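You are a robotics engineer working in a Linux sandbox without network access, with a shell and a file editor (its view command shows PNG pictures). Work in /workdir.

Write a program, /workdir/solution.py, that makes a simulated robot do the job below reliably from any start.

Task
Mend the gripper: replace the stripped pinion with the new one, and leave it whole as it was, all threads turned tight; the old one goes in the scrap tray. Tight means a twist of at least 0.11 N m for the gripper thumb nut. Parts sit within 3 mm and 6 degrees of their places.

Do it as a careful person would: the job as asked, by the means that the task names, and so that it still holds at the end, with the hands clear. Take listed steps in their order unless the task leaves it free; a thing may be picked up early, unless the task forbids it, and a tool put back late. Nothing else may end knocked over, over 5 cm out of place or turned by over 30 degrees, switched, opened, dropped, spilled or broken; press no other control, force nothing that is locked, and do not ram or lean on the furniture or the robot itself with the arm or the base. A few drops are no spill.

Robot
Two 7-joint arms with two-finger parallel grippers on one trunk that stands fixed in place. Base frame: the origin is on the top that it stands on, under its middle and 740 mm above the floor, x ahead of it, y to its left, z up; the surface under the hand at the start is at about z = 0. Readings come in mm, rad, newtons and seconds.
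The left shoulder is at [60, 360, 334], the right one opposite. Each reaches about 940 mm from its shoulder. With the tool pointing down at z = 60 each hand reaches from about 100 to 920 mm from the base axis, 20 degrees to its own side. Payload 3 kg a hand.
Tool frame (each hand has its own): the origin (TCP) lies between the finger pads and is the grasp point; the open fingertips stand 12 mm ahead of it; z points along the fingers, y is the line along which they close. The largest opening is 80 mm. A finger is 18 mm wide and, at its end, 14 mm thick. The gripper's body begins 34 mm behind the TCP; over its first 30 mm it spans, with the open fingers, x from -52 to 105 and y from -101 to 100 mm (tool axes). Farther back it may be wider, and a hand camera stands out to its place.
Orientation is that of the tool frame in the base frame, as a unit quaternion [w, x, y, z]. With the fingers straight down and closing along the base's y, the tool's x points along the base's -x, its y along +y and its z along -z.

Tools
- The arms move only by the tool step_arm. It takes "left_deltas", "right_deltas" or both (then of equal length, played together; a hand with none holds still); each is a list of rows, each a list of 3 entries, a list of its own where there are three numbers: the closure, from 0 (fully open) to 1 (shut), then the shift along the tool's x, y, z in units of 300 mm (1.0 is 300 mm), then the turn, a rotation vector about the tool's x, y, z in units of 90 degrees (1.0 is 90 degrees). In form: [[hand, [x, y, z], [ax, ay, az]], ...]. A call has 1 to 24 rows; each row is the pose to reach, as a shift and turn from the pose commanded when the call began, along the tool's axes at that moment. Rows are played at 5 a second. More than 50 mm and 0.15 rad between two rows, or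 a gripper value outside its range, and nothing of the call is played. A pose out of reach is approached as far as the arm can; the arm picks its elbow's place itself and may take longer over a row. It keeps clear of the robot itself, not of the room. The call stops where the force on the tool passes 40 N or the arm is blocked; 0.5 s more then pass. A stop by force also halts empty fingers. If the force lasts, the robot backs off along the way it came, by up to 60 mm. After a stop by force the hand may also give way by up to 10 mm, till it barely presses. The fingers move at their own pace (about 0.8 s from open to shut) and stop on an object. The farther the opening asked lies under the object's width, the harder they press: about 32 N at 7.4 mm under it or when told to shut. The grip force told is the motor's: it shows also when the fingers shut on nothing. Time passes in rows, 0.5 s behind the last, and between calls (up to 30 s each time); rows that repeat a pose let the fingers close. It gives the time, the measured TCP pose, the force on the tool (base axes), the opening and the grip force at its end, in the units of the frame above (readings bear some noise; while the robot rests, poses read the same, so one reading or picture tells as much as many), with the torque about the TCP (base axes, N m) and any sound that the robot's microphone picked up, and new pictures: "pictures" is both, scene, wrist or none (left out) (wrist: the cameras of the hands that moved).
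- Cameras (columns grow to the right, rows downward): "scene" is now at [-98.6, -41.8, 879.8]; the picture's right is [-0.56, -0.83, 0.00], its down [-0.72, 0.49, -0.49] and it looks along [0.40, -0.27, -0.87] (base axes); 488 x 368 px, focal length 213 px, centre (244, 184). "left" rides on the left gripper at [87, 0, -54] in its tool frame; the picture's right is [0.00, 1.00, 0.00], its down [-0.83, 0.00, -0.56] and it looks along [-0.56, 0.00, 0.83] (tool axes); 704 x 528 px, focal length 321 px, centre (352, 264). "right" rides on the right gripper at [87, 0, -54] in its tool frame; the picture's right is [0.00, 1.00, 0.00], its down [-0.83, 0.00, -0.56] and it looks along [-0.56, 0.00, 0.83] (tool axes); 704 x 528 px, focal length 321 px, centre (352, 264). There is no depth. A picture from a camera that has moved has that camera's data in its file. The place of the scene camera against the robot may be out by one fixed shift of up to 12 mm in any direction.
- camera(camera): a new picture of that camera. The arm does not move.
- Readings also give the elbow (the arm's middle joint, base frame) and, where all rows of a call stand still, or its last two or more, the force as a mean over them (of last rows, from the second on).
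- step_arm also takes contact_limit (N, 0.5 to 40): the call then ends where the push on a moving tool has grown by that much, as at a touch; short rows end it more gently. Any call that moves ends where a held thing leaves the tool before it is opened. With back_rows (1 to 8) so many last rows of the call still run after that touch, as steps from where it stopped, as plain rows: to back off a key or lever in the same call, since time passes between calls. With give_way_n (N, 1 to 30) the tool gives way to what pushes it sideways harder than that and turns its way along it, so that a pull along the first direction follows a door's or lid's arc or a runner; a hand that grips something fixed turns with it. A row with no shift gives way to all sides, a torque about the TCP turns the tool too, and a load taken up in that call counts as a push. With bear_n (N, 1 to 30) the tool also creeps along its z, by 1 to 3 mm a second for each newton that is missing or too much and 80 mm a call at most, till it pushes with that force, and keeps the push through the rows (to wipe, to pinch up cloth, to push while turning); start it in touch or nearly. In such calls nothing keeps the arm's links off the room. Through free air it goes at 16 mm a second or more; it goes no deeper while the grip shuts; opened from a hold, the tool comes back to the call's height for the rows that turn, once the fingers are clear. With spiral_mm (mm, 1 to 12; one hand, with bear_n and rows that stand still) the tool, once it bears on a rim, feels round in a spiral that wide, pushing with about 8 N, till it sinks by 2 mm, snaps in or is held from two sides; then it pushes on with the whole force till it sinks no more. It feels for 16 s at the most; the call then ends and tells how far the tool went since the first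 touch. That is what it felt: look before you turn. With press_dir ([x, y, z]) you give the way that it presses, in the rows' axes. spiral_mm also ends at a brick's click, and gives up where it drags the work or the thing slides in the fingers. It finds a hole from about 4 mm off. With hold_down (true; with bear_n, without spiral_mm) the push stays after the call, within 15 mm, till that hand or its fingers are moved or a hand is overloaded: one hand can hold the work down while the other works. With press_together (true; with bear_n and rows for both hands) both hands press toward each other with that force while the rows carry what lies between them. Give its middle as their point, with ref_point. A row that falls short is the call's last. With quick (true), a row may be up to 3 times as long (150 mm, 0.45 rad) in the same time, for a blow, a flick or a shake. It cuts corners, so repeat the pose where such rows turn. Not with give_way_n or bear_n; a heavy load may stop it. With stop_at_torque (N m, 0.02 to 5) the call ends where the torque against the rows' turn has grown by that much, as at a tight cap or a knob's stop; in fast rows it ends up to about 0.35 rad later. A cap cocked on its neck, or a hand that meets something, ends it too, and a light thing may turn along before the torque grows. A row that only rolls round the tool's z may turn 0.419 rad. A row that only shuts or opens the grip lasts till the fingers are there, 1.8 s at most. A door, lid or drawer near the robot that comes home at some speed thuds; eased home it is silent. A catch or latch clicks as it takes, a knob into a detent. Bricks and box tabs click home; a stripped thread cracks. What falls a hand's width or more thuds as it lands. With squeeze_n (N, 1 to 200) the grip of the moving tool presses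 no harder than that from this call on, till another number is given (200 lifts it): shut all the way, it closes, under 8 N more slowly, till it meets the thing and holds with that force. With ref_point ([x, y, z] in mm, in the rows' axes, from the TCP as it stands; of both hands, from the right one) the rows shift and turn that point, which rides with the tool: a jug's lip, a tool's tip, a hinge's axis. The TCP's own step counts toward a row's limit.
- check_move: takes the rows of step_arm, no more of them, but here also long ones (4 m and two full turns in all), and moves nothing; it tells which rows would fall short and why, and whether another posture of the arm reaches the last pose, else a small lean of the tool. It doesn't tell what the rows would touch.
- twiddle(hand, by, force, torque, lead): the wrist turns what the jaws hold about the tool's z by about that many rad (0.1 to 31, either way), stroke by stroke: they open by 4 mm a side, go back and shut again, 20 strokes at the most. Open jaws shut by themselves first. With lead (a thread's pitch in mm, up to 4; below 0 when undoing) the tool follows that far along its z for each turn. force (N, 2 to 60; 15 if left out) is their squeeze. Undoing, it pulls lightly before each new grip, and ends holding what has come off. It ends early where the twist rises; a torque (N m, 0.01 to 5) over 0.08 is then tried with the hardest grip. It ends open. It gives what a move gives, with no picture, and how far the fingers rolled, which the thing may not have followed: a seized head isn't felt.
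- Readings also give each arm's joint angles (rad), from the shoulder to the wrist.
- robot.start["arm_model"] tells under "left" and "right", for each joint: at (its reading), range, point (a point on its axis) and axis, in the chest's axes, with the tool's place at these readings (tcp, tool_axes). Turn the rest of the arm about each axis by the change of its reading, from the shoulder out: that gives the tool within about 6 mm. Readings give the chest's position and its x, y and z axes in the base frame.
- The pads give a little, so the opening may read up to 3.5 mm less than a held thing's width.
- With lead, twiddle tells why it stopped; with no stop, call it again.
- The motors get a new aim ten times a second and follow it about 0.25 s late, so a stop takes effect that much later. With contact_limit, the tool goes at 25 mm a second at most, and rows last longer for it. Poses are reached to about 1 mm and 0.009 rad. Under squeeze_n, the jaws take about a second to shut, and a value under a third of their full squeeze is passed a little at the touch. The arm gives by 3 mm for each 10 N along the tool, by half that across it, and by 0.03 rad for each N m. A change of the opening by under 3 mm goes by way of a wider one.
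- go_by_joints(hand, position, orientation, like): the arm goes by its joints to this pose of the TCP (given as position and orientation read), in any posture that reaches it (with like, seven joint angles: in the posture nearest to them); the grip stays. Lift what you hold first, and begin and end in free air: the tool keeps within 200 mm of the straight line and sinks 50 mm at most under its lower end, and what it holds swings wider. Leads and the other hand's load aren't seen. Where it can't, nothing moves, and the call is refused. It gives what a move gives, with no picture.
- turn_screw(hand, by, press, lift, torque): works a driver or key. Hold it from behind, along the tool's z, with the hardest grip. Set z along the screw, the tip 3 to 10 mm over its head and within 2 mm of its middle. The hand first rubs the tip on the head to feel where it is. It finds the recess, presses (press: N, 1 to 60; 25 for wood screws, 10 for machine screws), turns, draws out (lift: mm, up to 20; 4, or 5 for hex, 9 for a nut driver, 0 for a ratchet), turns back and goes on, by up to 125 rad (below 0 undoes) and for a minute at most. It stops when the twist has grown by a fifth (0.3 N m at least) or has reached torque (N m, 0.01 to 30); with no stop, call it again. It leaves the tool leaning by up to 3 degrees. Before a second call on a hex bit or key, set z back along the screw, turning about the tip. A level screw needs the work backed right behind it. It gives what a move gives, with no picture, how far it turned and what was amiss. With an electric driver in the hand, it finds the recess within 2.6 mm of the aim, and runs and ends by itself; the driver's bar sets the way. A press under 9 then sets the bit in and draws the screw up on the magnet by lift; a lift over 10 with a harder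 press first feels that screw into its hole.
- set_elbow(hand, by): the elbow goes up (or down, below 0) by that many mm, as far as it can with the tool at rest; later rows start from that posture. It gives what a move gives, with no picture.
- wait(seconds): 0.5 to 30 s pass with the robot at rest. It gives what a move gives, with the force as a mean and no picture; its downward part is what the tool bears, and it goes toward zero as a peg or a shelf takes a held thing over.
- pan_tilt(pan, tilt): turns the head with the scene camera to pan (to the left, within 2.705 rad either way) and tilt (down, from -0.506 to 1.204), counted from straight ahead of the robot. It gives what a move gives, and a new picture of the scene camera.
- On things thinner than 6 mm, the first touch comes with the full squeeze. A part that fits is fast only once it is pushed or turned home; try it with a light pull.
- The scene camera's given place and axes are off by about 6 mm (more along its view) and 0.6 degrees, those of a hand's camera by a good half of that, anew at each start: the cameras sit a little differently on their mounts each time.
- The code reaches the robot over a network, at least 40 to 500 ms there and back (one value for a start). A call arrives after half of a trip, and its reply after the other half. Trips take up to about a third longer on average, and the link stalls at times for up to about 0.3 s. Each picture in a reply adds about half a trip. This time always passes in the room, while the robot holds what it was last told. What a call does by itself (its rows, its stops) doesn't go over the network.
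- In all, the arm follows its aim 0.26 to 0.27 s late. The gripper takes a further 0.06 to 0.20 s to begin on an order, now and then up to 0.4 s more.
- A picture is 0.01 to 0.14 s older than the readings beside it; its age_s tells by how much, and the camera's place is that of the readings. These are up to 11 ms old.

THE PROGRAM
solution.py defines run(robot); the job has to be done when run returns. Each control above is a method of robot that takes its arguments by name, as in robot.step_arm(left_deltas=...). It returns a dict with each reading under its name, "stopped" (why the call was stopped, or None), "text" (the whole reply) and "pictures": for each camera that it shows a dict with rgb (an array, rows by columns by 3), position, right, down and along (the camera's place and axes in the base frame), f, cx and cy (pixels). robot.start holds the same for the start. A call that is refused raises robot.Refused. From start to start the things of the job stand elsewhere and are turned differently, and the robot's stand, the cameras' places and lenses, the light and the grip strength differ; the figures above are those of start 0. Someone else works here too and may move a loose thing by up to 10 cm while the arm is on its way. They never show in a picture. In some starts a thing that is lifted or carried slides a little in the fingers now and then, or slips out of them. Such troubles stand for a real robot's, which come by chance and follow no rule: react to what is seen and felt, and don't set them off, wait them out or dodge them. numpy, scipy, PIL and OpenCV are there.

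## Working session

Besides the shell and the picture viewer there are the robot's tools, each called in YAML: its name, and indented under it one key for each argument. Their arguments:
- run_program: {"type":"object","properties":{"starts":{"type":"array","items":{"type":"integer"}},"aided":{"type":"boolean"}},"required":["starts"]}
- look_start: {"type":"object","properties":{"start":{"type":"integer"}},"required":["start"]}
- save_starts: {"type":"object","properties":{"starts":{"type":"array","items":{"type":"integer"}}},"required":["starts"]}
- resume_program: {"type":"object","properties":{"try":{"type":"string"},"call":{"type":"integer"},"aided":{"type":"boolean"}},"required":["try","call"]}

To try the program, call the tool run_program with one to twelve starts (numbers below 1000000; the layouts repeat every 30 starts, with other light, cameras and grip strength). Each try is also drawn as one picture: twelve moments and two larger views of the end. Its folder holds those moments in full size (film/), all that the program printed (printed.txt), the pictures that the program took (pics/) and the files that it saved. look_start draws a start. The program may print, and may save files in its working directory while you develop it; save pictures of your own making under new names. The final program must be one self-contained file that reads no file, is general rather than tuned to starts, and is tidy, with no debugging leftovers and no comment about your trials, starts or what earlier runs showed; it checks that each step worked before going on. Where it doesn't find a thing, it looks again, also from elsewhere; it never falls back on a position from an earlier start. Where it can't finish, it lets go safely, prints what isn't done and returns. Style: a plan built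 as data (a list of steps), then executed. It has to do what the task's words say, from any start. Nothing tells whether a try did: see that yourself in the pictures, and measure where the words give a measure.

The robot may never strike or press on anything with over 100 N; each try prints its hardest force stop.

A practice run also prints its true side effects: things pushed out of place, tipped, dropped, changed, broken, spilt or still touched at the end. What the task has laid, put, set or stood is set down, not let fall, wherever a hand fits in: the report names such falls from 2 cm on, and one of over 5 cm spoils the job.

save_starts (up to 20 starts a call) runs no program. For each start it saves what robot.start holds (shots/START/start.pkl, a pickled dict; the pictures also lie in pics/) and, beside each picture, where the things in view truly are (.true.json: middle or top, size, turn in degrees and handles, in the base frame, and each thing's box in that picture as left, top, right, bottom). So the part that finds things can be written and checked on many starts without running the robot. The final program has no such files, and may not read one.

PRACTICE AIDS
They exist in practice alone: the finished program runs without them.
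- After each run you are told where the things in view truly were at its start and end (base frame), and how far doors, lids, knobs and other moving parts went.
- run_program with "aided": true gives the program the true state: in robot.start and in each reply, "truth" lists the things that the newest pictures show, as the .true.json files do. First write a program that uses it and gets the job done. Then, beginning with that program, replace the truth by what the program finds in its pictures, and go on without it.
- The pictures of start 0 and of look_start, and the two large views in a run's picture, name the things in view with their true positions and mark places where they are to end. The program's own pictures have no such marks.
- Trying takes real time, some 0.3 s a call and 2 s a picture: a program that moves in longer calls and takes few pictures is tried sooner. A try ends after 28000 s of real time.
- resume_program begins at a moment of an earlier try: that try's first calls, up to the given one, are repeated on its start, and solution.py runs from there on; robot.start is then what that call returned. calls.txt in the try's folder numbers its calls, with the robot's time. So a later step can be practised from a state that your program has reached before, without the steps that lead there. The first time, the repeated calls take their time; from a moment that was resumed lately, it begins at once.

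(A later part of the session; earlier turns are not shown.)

run_program:
  starts: [1700,1701,1702,1703,1704,1705,1706,1707,1708,1709]
  aided: false

```text
start 1700: the program ran to its end; ended at 1460 s after 1055 calls; force stops 0; side effects: none; picture: runs/060_start1700/film.png
truly, at the start (base frame, mm): gripper housing middle [291.0, -113.0, 33.0], turned -102.0 degrees; gripper jaw middle [280.0, -124.0, 65.0], turned -102.0 degrees; gripper jaw middle [301.0, -101.0, 65.0], turned 78.0 degrees; pinion middle [287.0, 6.0, 12.0], turned 34.0 degrees; bearing bridge middle [291.0, -113.0, 51.0], turned -102.0 degrees; gripper thumb nut middle [252.0, -104.0, 63.0], turned -102.0 degrees; gripper thumb nut middle [330.0, -121.0, 63.0], turned -102.0 degrees; grip scrap tray top [323.0, -388.0, 4.0], turned -103.0 degrees; gripper leaflet middle [580.0, -28.0, 133.0], turned -94.0 degrees; scrap tray middle [323.0, -388.0, 12.0], turned -103.0 degrees; pinion board middle [363.0, 126.0, 7.0], turned -121.0 degrees
truly, at the end (base frame, mm): gripper housing middle [291.0, -113.0, 33.0], turned -102.0 degrees; gripper jaw middle [280.0, -123.0, 65.0], turned -102.0 degrees; gripper jaw middle [302.0, -102.0, 65.0], turned 77.0 degrees; pinion middle [291.0, -113.0, 48.0], turned 45.0 degrees; bearing bridge middle [291.0, -113.0, 51.0], turned -103.0 degrees; gripper thumb nut middle [252.0, -104.0, 63.0], turned -35.0 degrees; gripper thumb nut middle [330.0, -121.0, 63.0], turned 66.0 degrees; stripped pinion middle [326.0, -373.0, 16.0], turned -103.0 degrees; grip scrap tray top [323.0, -388.0, 4.0], turned -103.0 degrees
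The gripper is mended, and the stripped pinion is in the scrap tray.

start 1701: the program ran to its end; ended at 1272 s after 931 calls; force stops 0; side effects: none; picture: runs/060_start1701/film.png
truly, at the start (base frame, mm): gripper housing middle [301.0, 62.0, 33.0], turned -88.0 degrees; gripper jaw middle [294.0, 48.0, 65.0], turned -88.0 degrees; gripper jaw middle [309.0, 76.0, 65.0], turned 92.0 degrees; pinion middle [321.0, 357.0, 20.0], turned 167.0 degrees; bearing bridge middle [301.0, 62.0, 51.0], turned -88.0 degrees; grip scrap tray top [331.0, -122.0, 4.0], turned -91.0 degrees; gripper leaflet middle [600.0, 80.0, 133.0], turned -90.0 degrees; scrap tray middle [331.0, -122.0, 12.0], turned -91.0 degrees; pinion board middle [369.0, 382.0, 7.0], turned -101.0 degrees
truly, at the end (base frame, mm): gripper housing middle [301.0, 61.0, 33.0], turned -89.0 degrees; gripper jaw middle [293.0, 49.0, 65.0], turned -89.0 degrees; gripper jaw middle [308.0, 75.0, 65.0], turned 91.0 degrees; pinion middle [301.0, 62.0, 48.0], turned -151.0 degrees; bearing bridge middle [301.0, 62.0, 51.0], turned -89.0 degrees; gripper thumb nut middle [261.0, 61.0, 63.0], turned 121.0 degrees; gripper thumb nut middle [341.0, 62.0, 63.0], turned 52.0 degrees; stripped pinion middle [333.0, -120.0, 16.0], turned -91.0 degrees; grip scrap tray top [331.0, -122.0, 4.0], turned -91.0 degrees
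The gripper is mended, and the stripped pinion is in the scrap tray.

start 1702: the program ran to its end; ended at 1155 s after 965 calls; force stops 0; side effects: none; picture: runs/060_start1702/film.png
truly, at the start (base frame, mm): gripper housing middle [368.0, -104.0, 33.0], turned -66.0 degrees; gripper jaw middle [367.0, -120.0, 65.0], turned -66.0 degrees; gripper jaw middle [370.0, -89.0, 65.0], turned 114.0 degrees; pinion middle [334.0, 92.0, 17.0], turned 146.0 degrees; bearing bridge middle [368.0, -104.0, 51.0], turned -66.0 degrees; gripper thumb nut middle [405.0, -88.0, 63.0], turned -66.0 degrees; stripped pinion middle [368.0, -104.0, 48.0], turned -66.0 degrees; grip scrap tray top [346.0, -342.0, 4.0], turned -65.0 degrees; gripper leaflet middle [600.0, -69.0, 133.0], turned -95.0 degrees; pinion board middle [341.0, 148.0, 7.0], turned -80.0 degrees; scrap tray middle [346.0, -342.0, 12.0], turned -65.0 degrees
truly, at the end (base frame, mm): gripper housing middle [368.0, -105.0, 33.0], turned -66.0 degrees; gripper jaw middle [367.0, -119.0, 65.0], turned -67.0 degrees; gripper jaw middle [370.0, -89.0, 65.0], turned 114.0 degrees; pinion middle [368.0, -104.0, 48.0], turned -131.0 degrees; bearing bridge middle [368.0, -105.0, 51.0], turned -66.0 degrees; gripper thumb nut middle [332.0, -121.0, 63.0], turned 64.0 degrees; gripper thumb nut middle [405.0, -88.0, 63.0], turned 111.0 degrees; stripped pinion middle [338.0, -327.0, 16.0], turned -65.0 degrees; grip scrap tray top [346.0, -342.0, 4.0], turned -65.0 degrees
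The gripper is mended, and the stripped pinion is in the scrap tray.

start 1703: the program ran to its end; ended at 1753 s after 1151 calls; force stops 0; side effects: none; picture: runs/060_start1703/film.png
truly, at the start (base frame, mm): gripper housing middle [308.0, -100.0, 33.0], turned -56.0 degrees; gripper jaw middle [309.0, -116.0, 65.0], turned -56.0 degrees; gripper jaw middle [307.0, -85.0, 65.0], turned 124.0 degrees; pinion middle [231.0, 115.0, 12.0], turned 73.0 degrees; bearing bridge middle [308.0, -100.0, 51.0], turned -56.0 degrees; gripper thumb nut middle [275.0, -123.0, 63.0], turned -56.0 degrees; gripper thumb nut middle [341.0, -78.0, 63.0], turned -56.0 degrees; grip scrap tray top [286.0, -276.0, 4.0], turned -1.0 degrees; gripper leaflet middle [545.0, -212.0, 133.0], turned -84.0 degrees; scrap tray middle [286.0, -276.0, 12.0], turned -1.0 degrees; pinion board middle [311.0, 134.0, 7.0], turned -97.0 degrees
truly, at the end (base frame, mm): gripper housing middle [307.0, -100.0, 33.0], turned -56.0 degrees; gripper jaw middle [308.0, -115.0, 65.0], turned -57.0 degrees; gripper jaw middle [306.0, -84.0, 65.0], turned 123.0 degrees; pinion middle [308.0, -100.0, 48.0], turned 92.0 degrees; bearing bridge middle [308.0, -100.0, 51.0], turned -56.0 degrees; gripper thumb nut middle [274.0, -122.0, 63.0], turned 145.0 degrees; gripper thumb nut middle [341.0, -78.0, 63.0], turned 107.0 degrees; stripped pinion middle [268.0, -278.0, 16.0], turned -19.0 degrees; grip scrap tray top [286.0, -276.0, 4.0], turned -1.0 degrees
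Could not put in the new pinion: the jaws are a tooth out
Could not put on the bearing bridge: the bearing bridge slipped out of the fingers
The gripper is mended, and the stripped pinion is in the scrap tray.

start 1704: the program ran to its end; ended at 1195 s after 1026 calls; force stops 0; side effects: none; picture: runs/060_start1704/film.png
truly, at the start (base frame, mm): gripper housing middle [285.0, 3.0, 33.0], turned -56.0 degrees; gripper jaw middle [286.0, -13.0, 65.0], turned -56.0 degrees; gripper jaw middle [284.0, 19.0, 65.0], turned 124.0 degrees; pinion middle [414.0, 9.0, 12.0], turned -74.0 degrees; bearing bridge middle [285.0, 3.0, 51.0], turned -56.0 degrees; grip scrap tray top [403.0, -235.0, 4.0], turned -89.0 degrees; gripper leaflet middle [597.0, 56.0, 133.0], turned -96.0 degrees; scrap tray middle [403.0, -235.0, 12.0], turned -89.0 degrees; pinion board middle [365.0, 311.0, 7.0], turned -82.0 degrees
truly, at the end (base frame, mm): gripper housing middle [285.0, 4.0, 33.0], turned -56.0 degrees; gripper jaw middle [286.0, -12.0, 65.0], turned -57.0 degrees; gripper jaw middle [284.0, 19.0, 65.0], turned 123.0 degrees; pinion middle [285.0, 3.0, 48.0], turned 3.0 degrees; bearing bridge middle [285.0, 4.0, 51.0], turned -56.0 degrees; gripper thumb nut middle [251.0, -19.0, 63.0], turned 4.0 degrees; gripper thumb nut middle [318.0, 26.0, 63.0], turned -22.0 degrees; stripped pinion middle [404.0, -254.0, 16.0], turned -57.0 degrees; grip scrap tray top [403.0, -235.0, 4.0], turned -89.0 degrees
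The gripper is mended, and the stripped pinion is in the scrap tray.

start 1705: the program ran to its end; ended at 1280 s after 894 calls; force stops 0; side effects: none; picture: runs/060_start1705/film.png
truly, at the start (base frame, mm): gripper housing middle [141.0, -125.0, 33.0], turned -98.0 degrees; gripper jaw middle [131.0, -137.0, 65.0], turned -98.0 degrees; gripper jaw middle [150.0, -112.0, 65.0], turned 82.0 degrees; pinion middle [311.0, 81.0, 12.0], turned -117.0 degrees; bearing bridge middle [141.0, -125.0, 51.0], turned -98.0 degrees; gripper thumb nut middle [101.0, -119.0, 63.0], turned -98.0 degrees; gripper thumb nut middle [180.0, -130.0, 63.0], turned -98.0 degrees; grip scrap tray top [341.0, -283.0, 4.0], turned -82.0 degrees; gripper leaflet middle [598.0, -182.0, 133.0], turned -90.0 degrees; scrap tray middle [341.0, -283.0, 12.0], turned -82.0 degrees
truly, at the end (base frame, mm): gripper housing middle [140.0, -123.0, 33.0], turned -98.0 degrees; gripper jaw middle [130.0, -135.0, 65.0], turned -99.0 degrees; gripper jaw middle [149.0, -112.0, 65.0], turned 82.0 degrees; pinion middle [140.0, -123.0, 48.0], turned -100.0 degrees; bearing bridge middle [140.0, -123.0, 51.0], turned -98.0 degrees; gripper thumb nut middle [100.0, -118.0, 63.0], turned 77.0 degrees; gripper thumb nut middle [179.0, -129.0, 63.0], turned 95.0 degrees; stripped pinion middle [337.0, -267.0, 16.0], turned -83.0 degrees; grip scrap tray top [341.0, -283.0, 4.0], turned -82.0 degrees
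The gripper is mended, and the stripped pinion is in the scrap tray.

start 1706: the program ran to its end; ended at 1542 s after 1021 calls; force stops 0; side effects: none; picture: runs/060_start1706/film.png
truly, at the start (base frame, mm): gripper housing middle [170.0, -170.0, 33.0], turned -60.0 degrees; gripper jaw middle [170.0, -185.0, 65.0], turned -60.0 degrees; gripper jaw middle [170.0, -154.0, 65.0], turned 120.0 degrees; pinion middle [342.0, -193.0, 12.0], turned 100.0 degrees; bearing bridge middle [170.0, -170.0, 51.0], turned -60.0 degrees; gripper thumb nut middle [136.0, -190.0, 63.0], turned -60.0 degrees; gripper thumb nut middle [205.0, -150.0, 63.0], turned -60.0 degrees; grip scrap tray top [375.0, -451.0, 4.0], turned -71.0 degrees; gripper leaflet middle [604.0, -185.0, 133.0], turned -99.0 degrees; scrap tray middle [375.0, -451.0, 12.0], turned -71.0 degrees; pinion board middle [353.0, 35.0, 7.0], turned -96.0 degrees
truly, at the end (base frame, mm): gripper housing middle [170.0, -170.0, 33.0], turned -60.0 degrees; gripper jaw middle [170.0, -185.0, 65.0], turned -61.0 degrees; gripper jaw middle [170.0, -155.0, 65.0], turned 119.0 degrees; pinion middle [170.0, -170.0, 48.0], turned 29.0 degrees; bearing bridge middle [170.0, -171.0, 51.0], turned -60.0 degrees; gripper thumb nut middle [135.0, -190.0, 63.0], turned 115.0 degrees; gripper thumb nut middle [205.0, -150.0, 63.0], turned 111.0 degrees; stripped pinion middle [371.0, -433.0, 16.0], turned -101.0 degrees; grip scrap tray top [375.0, -451.0, 4.0], turned -71.0 degrees
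The gripper is mended, and the stripped pinion is in the scrap tray.

start 1707: the program ran to its end; ended at 1087 s after 889 calls; force stops 0; side effects: none; picture: runs/060_start1707/film.png
truly, at the start (base frame, mm): gripper housing middle [360.0, -152.0, 33.0], turned -124.0 degrees; gripper jaw middle [346.0, -159.0, 65.0], turned -124.0 degrees; gripper jaw middle [375.0, -146.0, 65.0], turned 56.0 degrees; pinion middle [330.0, 140.0, 20.0], turned -109.0 degrees; bearing bridge middle [360.0, -152.0, 51.0], turned -124.0 degrees; gripper thumb nut middle [394.0, -175.0, 63.0], turned -124.0 degrees; stripped pinion middle [360.0, -152.0, 48.0], turned -124.0 degrees; grip scrap tray top [344.0, -410.0, 4.0], turned -76.0 degrees; gripper leaflet middle [595.0, -76.0, 133.0], turned -88.0 degrees; scrap tray middle [344.0, -410.0, 12.0], turned -76.0 degrees; pinion board middle [345.0, 110.0, 7.0], turned -87.0 degrees
truly, at the end (base frame, mm): gripper housing middle [361.0, -152.0, 33.0], turned -124.0 degrees; gripper jaw middle [347.0, -158.0, 65.0], turned -124.0 degrees; gripper jaw middle [374.0, -145.0, 65.0], turned 56.0 degrees; pinion middle [361.0, -152.0, 48.0], turned -156.0 degrees; bearing bridge middle [361.0, -152.0, 51.0], turned -124.0 degrees; gripper thumb nut middle [327.0, -130.0, 63.0], turned 57.0 degrees; gripper thumb nut middle [394.0, -174.0, 63.0], turned 52.0 degrees; stripped pinion middle [343.0, -399.0, 16.0], turned -106.0 degrees; grip scrap tray top [344.0, -410.0, 4.0], turned -76.0 degrees
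The gripper is mended, and the stripped pinion is in the scrap tray.

start 1708: the program ran to its end; ended at 1202 s after 903 calls; force stops 0; side effects: none; picture: runs/060_start1708/film.png
truly, at the start (base frame, mm): gripper housing middle [316.0, -118.0, 33.0], turned -89.0 degrees; gripper jaw middle [308.0, -131.0, 65.0], turned -89.0 degrees; gripper jaw middle [324.0, -104.0, 65.0], turned 91.0 degrees; pinion middle [323.0, 143.0, 17.0], turned -67.0 degrees; bearing bridge middle [316.0, -118.0, 51.0], turned -89.0 degrees; gripper thumb nut middle [276.0, -118.0, 63.0], turned -89.0 degrees; gripper thumb nut middle [356.0, -117.0, 63.0], turned -89.0 degrees; stripped pinion middle [316.0, -118.0, 48.0], turned -89.0 degrees; grip scrap tray top [320.0, -403.0, 4.0], turned -82.0 degrees; gripper leaflet middle [579.0, -216.0, 133.0], turned -75.0 degrees; pinion board middle [370.0, 107.0, 7.0], turned -113.0 degrees; scrap tray middle [320.0, -403.0, 12.0], turned -82.0 degrees
truly, at the end (base frame, mm): gripper housing middle [317.0, -120.0, 33.0], turned -92.0 degrees; gripper jaw middle [309.0, -133.0, 65.0], turned -93.0 degrees; gripper jaw middle [324.0, -107.0, 65.0], turned 88.0 degrees; pinion middle [317.0, -120.0, 48.0], turned -125.0 degrees; bearing bridge middle [317.0, -119.0, 51.0], turned -92.0 degrees; gripper thumb nut middle [277.0, -118.0, 63.0], turned 54.0 degrees; gripper thumb nut middle [356.0, -121.0, 63.0], turned 86.0 degrees; stripped pinion middle [318.0, -388.0, 16.0], turned -83.0 degrees; grip scrap tray top [320.0, -403.0, 4.0], turned -82.0 degrees
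The gripper is mended, and the stripped pinion is in the scrap tray.

start 1709: the program ran to its end; ended at 1305 s after 999 calls; force stops 0; side effects: none; picture: runs/060_start1709/film.png
truly, at the start (base frame, mm): gripper housing middle [177.0, -110.0, 33.0], turned -87.0 degrees; gripper jaw middle [170.0, -124.0, 65.0], turned -87.0 degrees; gripper jaw middle [185.0, -96.0, 65.0], turned 93.0 degrees; pinion middle [168.0, 152.0, 12.0], turned 56.0 degrees; bearing bridge middle [177.0, -110.0, 51.0], turned -87.0 degrees; gripper thumb nut middle [138.0, -112.0, 63.0], turned -87.0 degrees; gripper thumb nut middle [217.0, -108.0, 63.0], turned -87.0 degrees; grip scrap tray top [310.0, -110.0, 4.0], turned 65.0 degrees; gripper leaflet middle [501.0, -96.0, 133.0], turned -93.0 degrees; scrap tray middle [310.0, -110.0, 12.0], turned 65.0 degrees
truly, at the end (base frame, mm): gripper housing middle [177.0, -111.0, 33.0], turned -87.0 degrees; gripper jaw middle [170.0, -125.0, 65.0], turned -88.0 degrees; gripper jaw middle [184.0, -98.0, 65.0], turned 93.0 degrees; pinion middle [177.0, -111.0, 48.0], turned 62.0 degrees; bearing bridge middle [177.0, -110.0, 51.0], turned -87.0 degrees; gripper thumb nut middle [137.0, -113.0, 63.0], turned 88.0 degrees; gripper thumb nut middle [217.0, -109.0, 63.0], turned 85.0 degrees; stripped pinion middle [305.0, -127.0, 16.0], turned -86.0 degrees; grip scrap tray top [310.0, -110.0, 4.0], turned 65.0 degrees
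Could not put in the new pinion: a pose was out of reach
Could not put in the new pinion: a pose was out of reach
Could not free the hand: it found no way there; nothing moved
Could not free the hand: it found no way there; nothing moved
Could not free the hand: it found no way there; nothing moved
Could not free the hand: a pose was out of reach
The gripper is mended, and the stripped pinion is in the scrap tray.
```

```bash
cd /workdir; for d in runs/060_*; do cmp solution.py $d/solution.py || echo "differs: $d"; done; cat dev/src/*.py | cmp - solution.py && echo "clean build, same as tested"; grep -nE "open\(|pickle|truth|import os" solution.py; wc -l solution.py
```

```text
clean build, same as tested
1812 solution.py
```

View /workdir/runs/060_start1703/film.png

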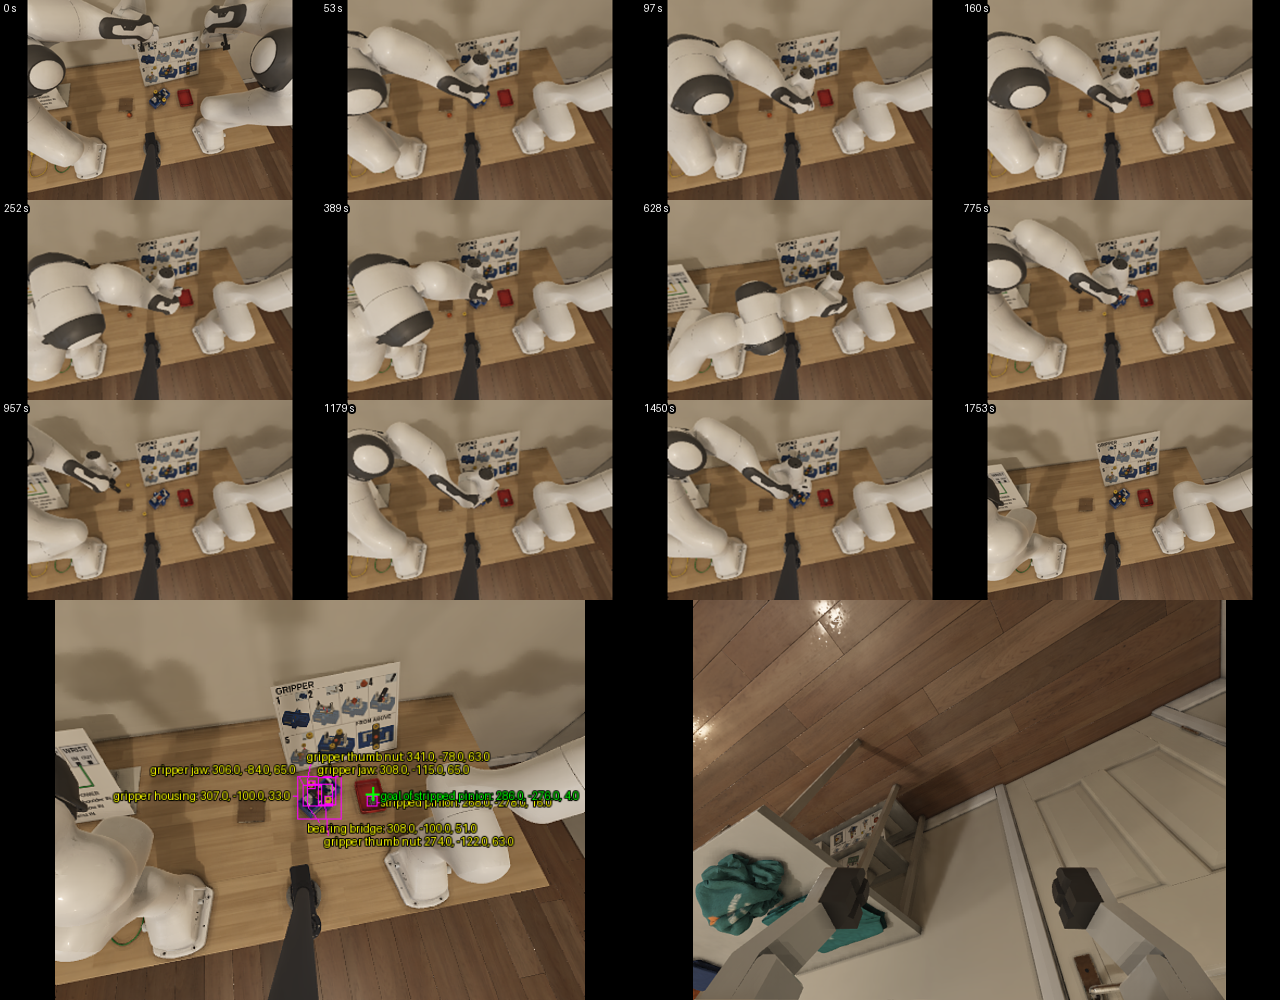

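View /workdir/runs/060_start1709/film.png

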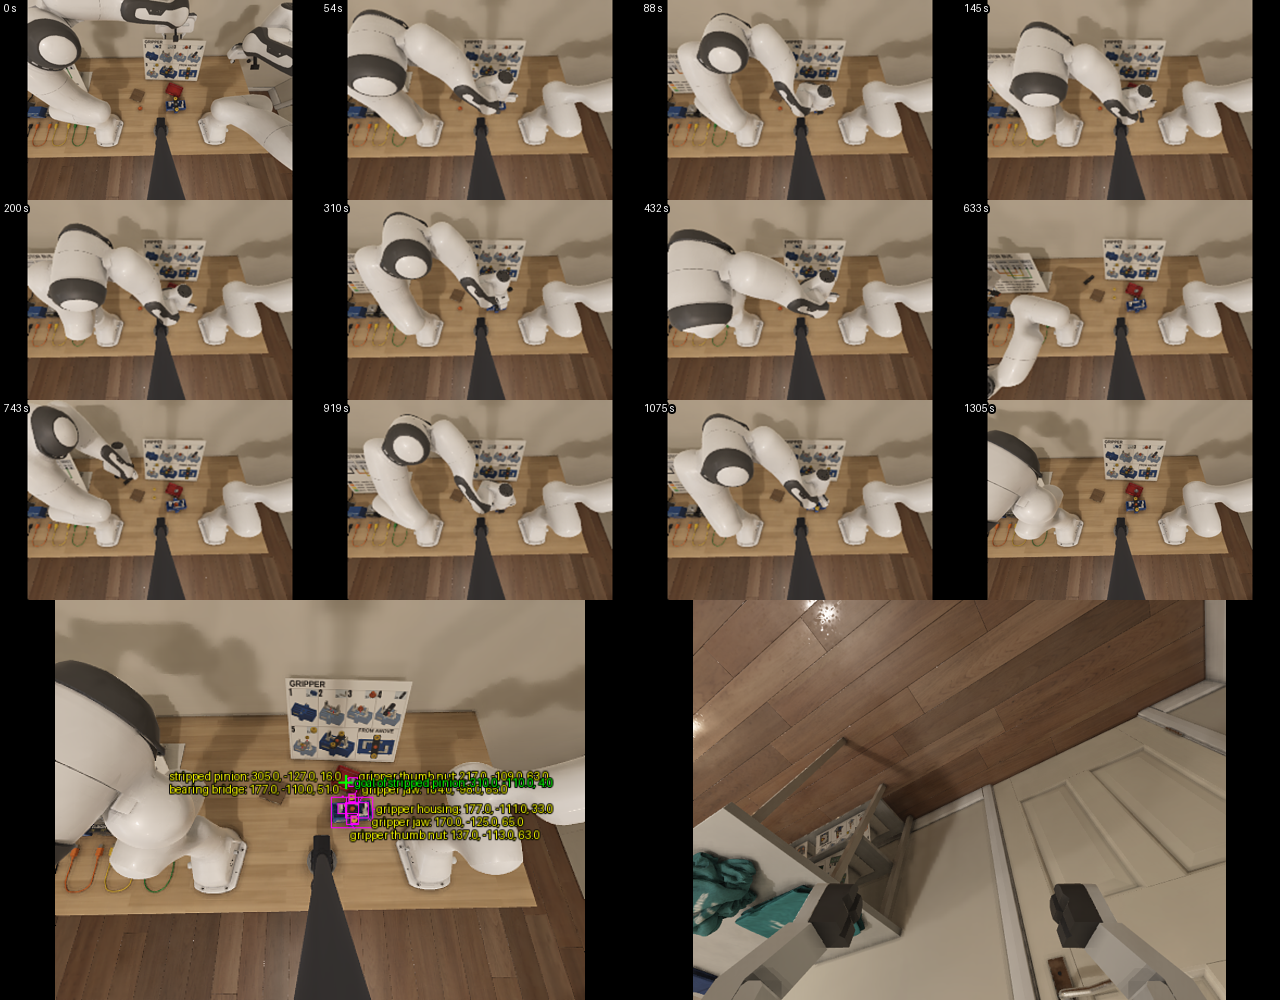

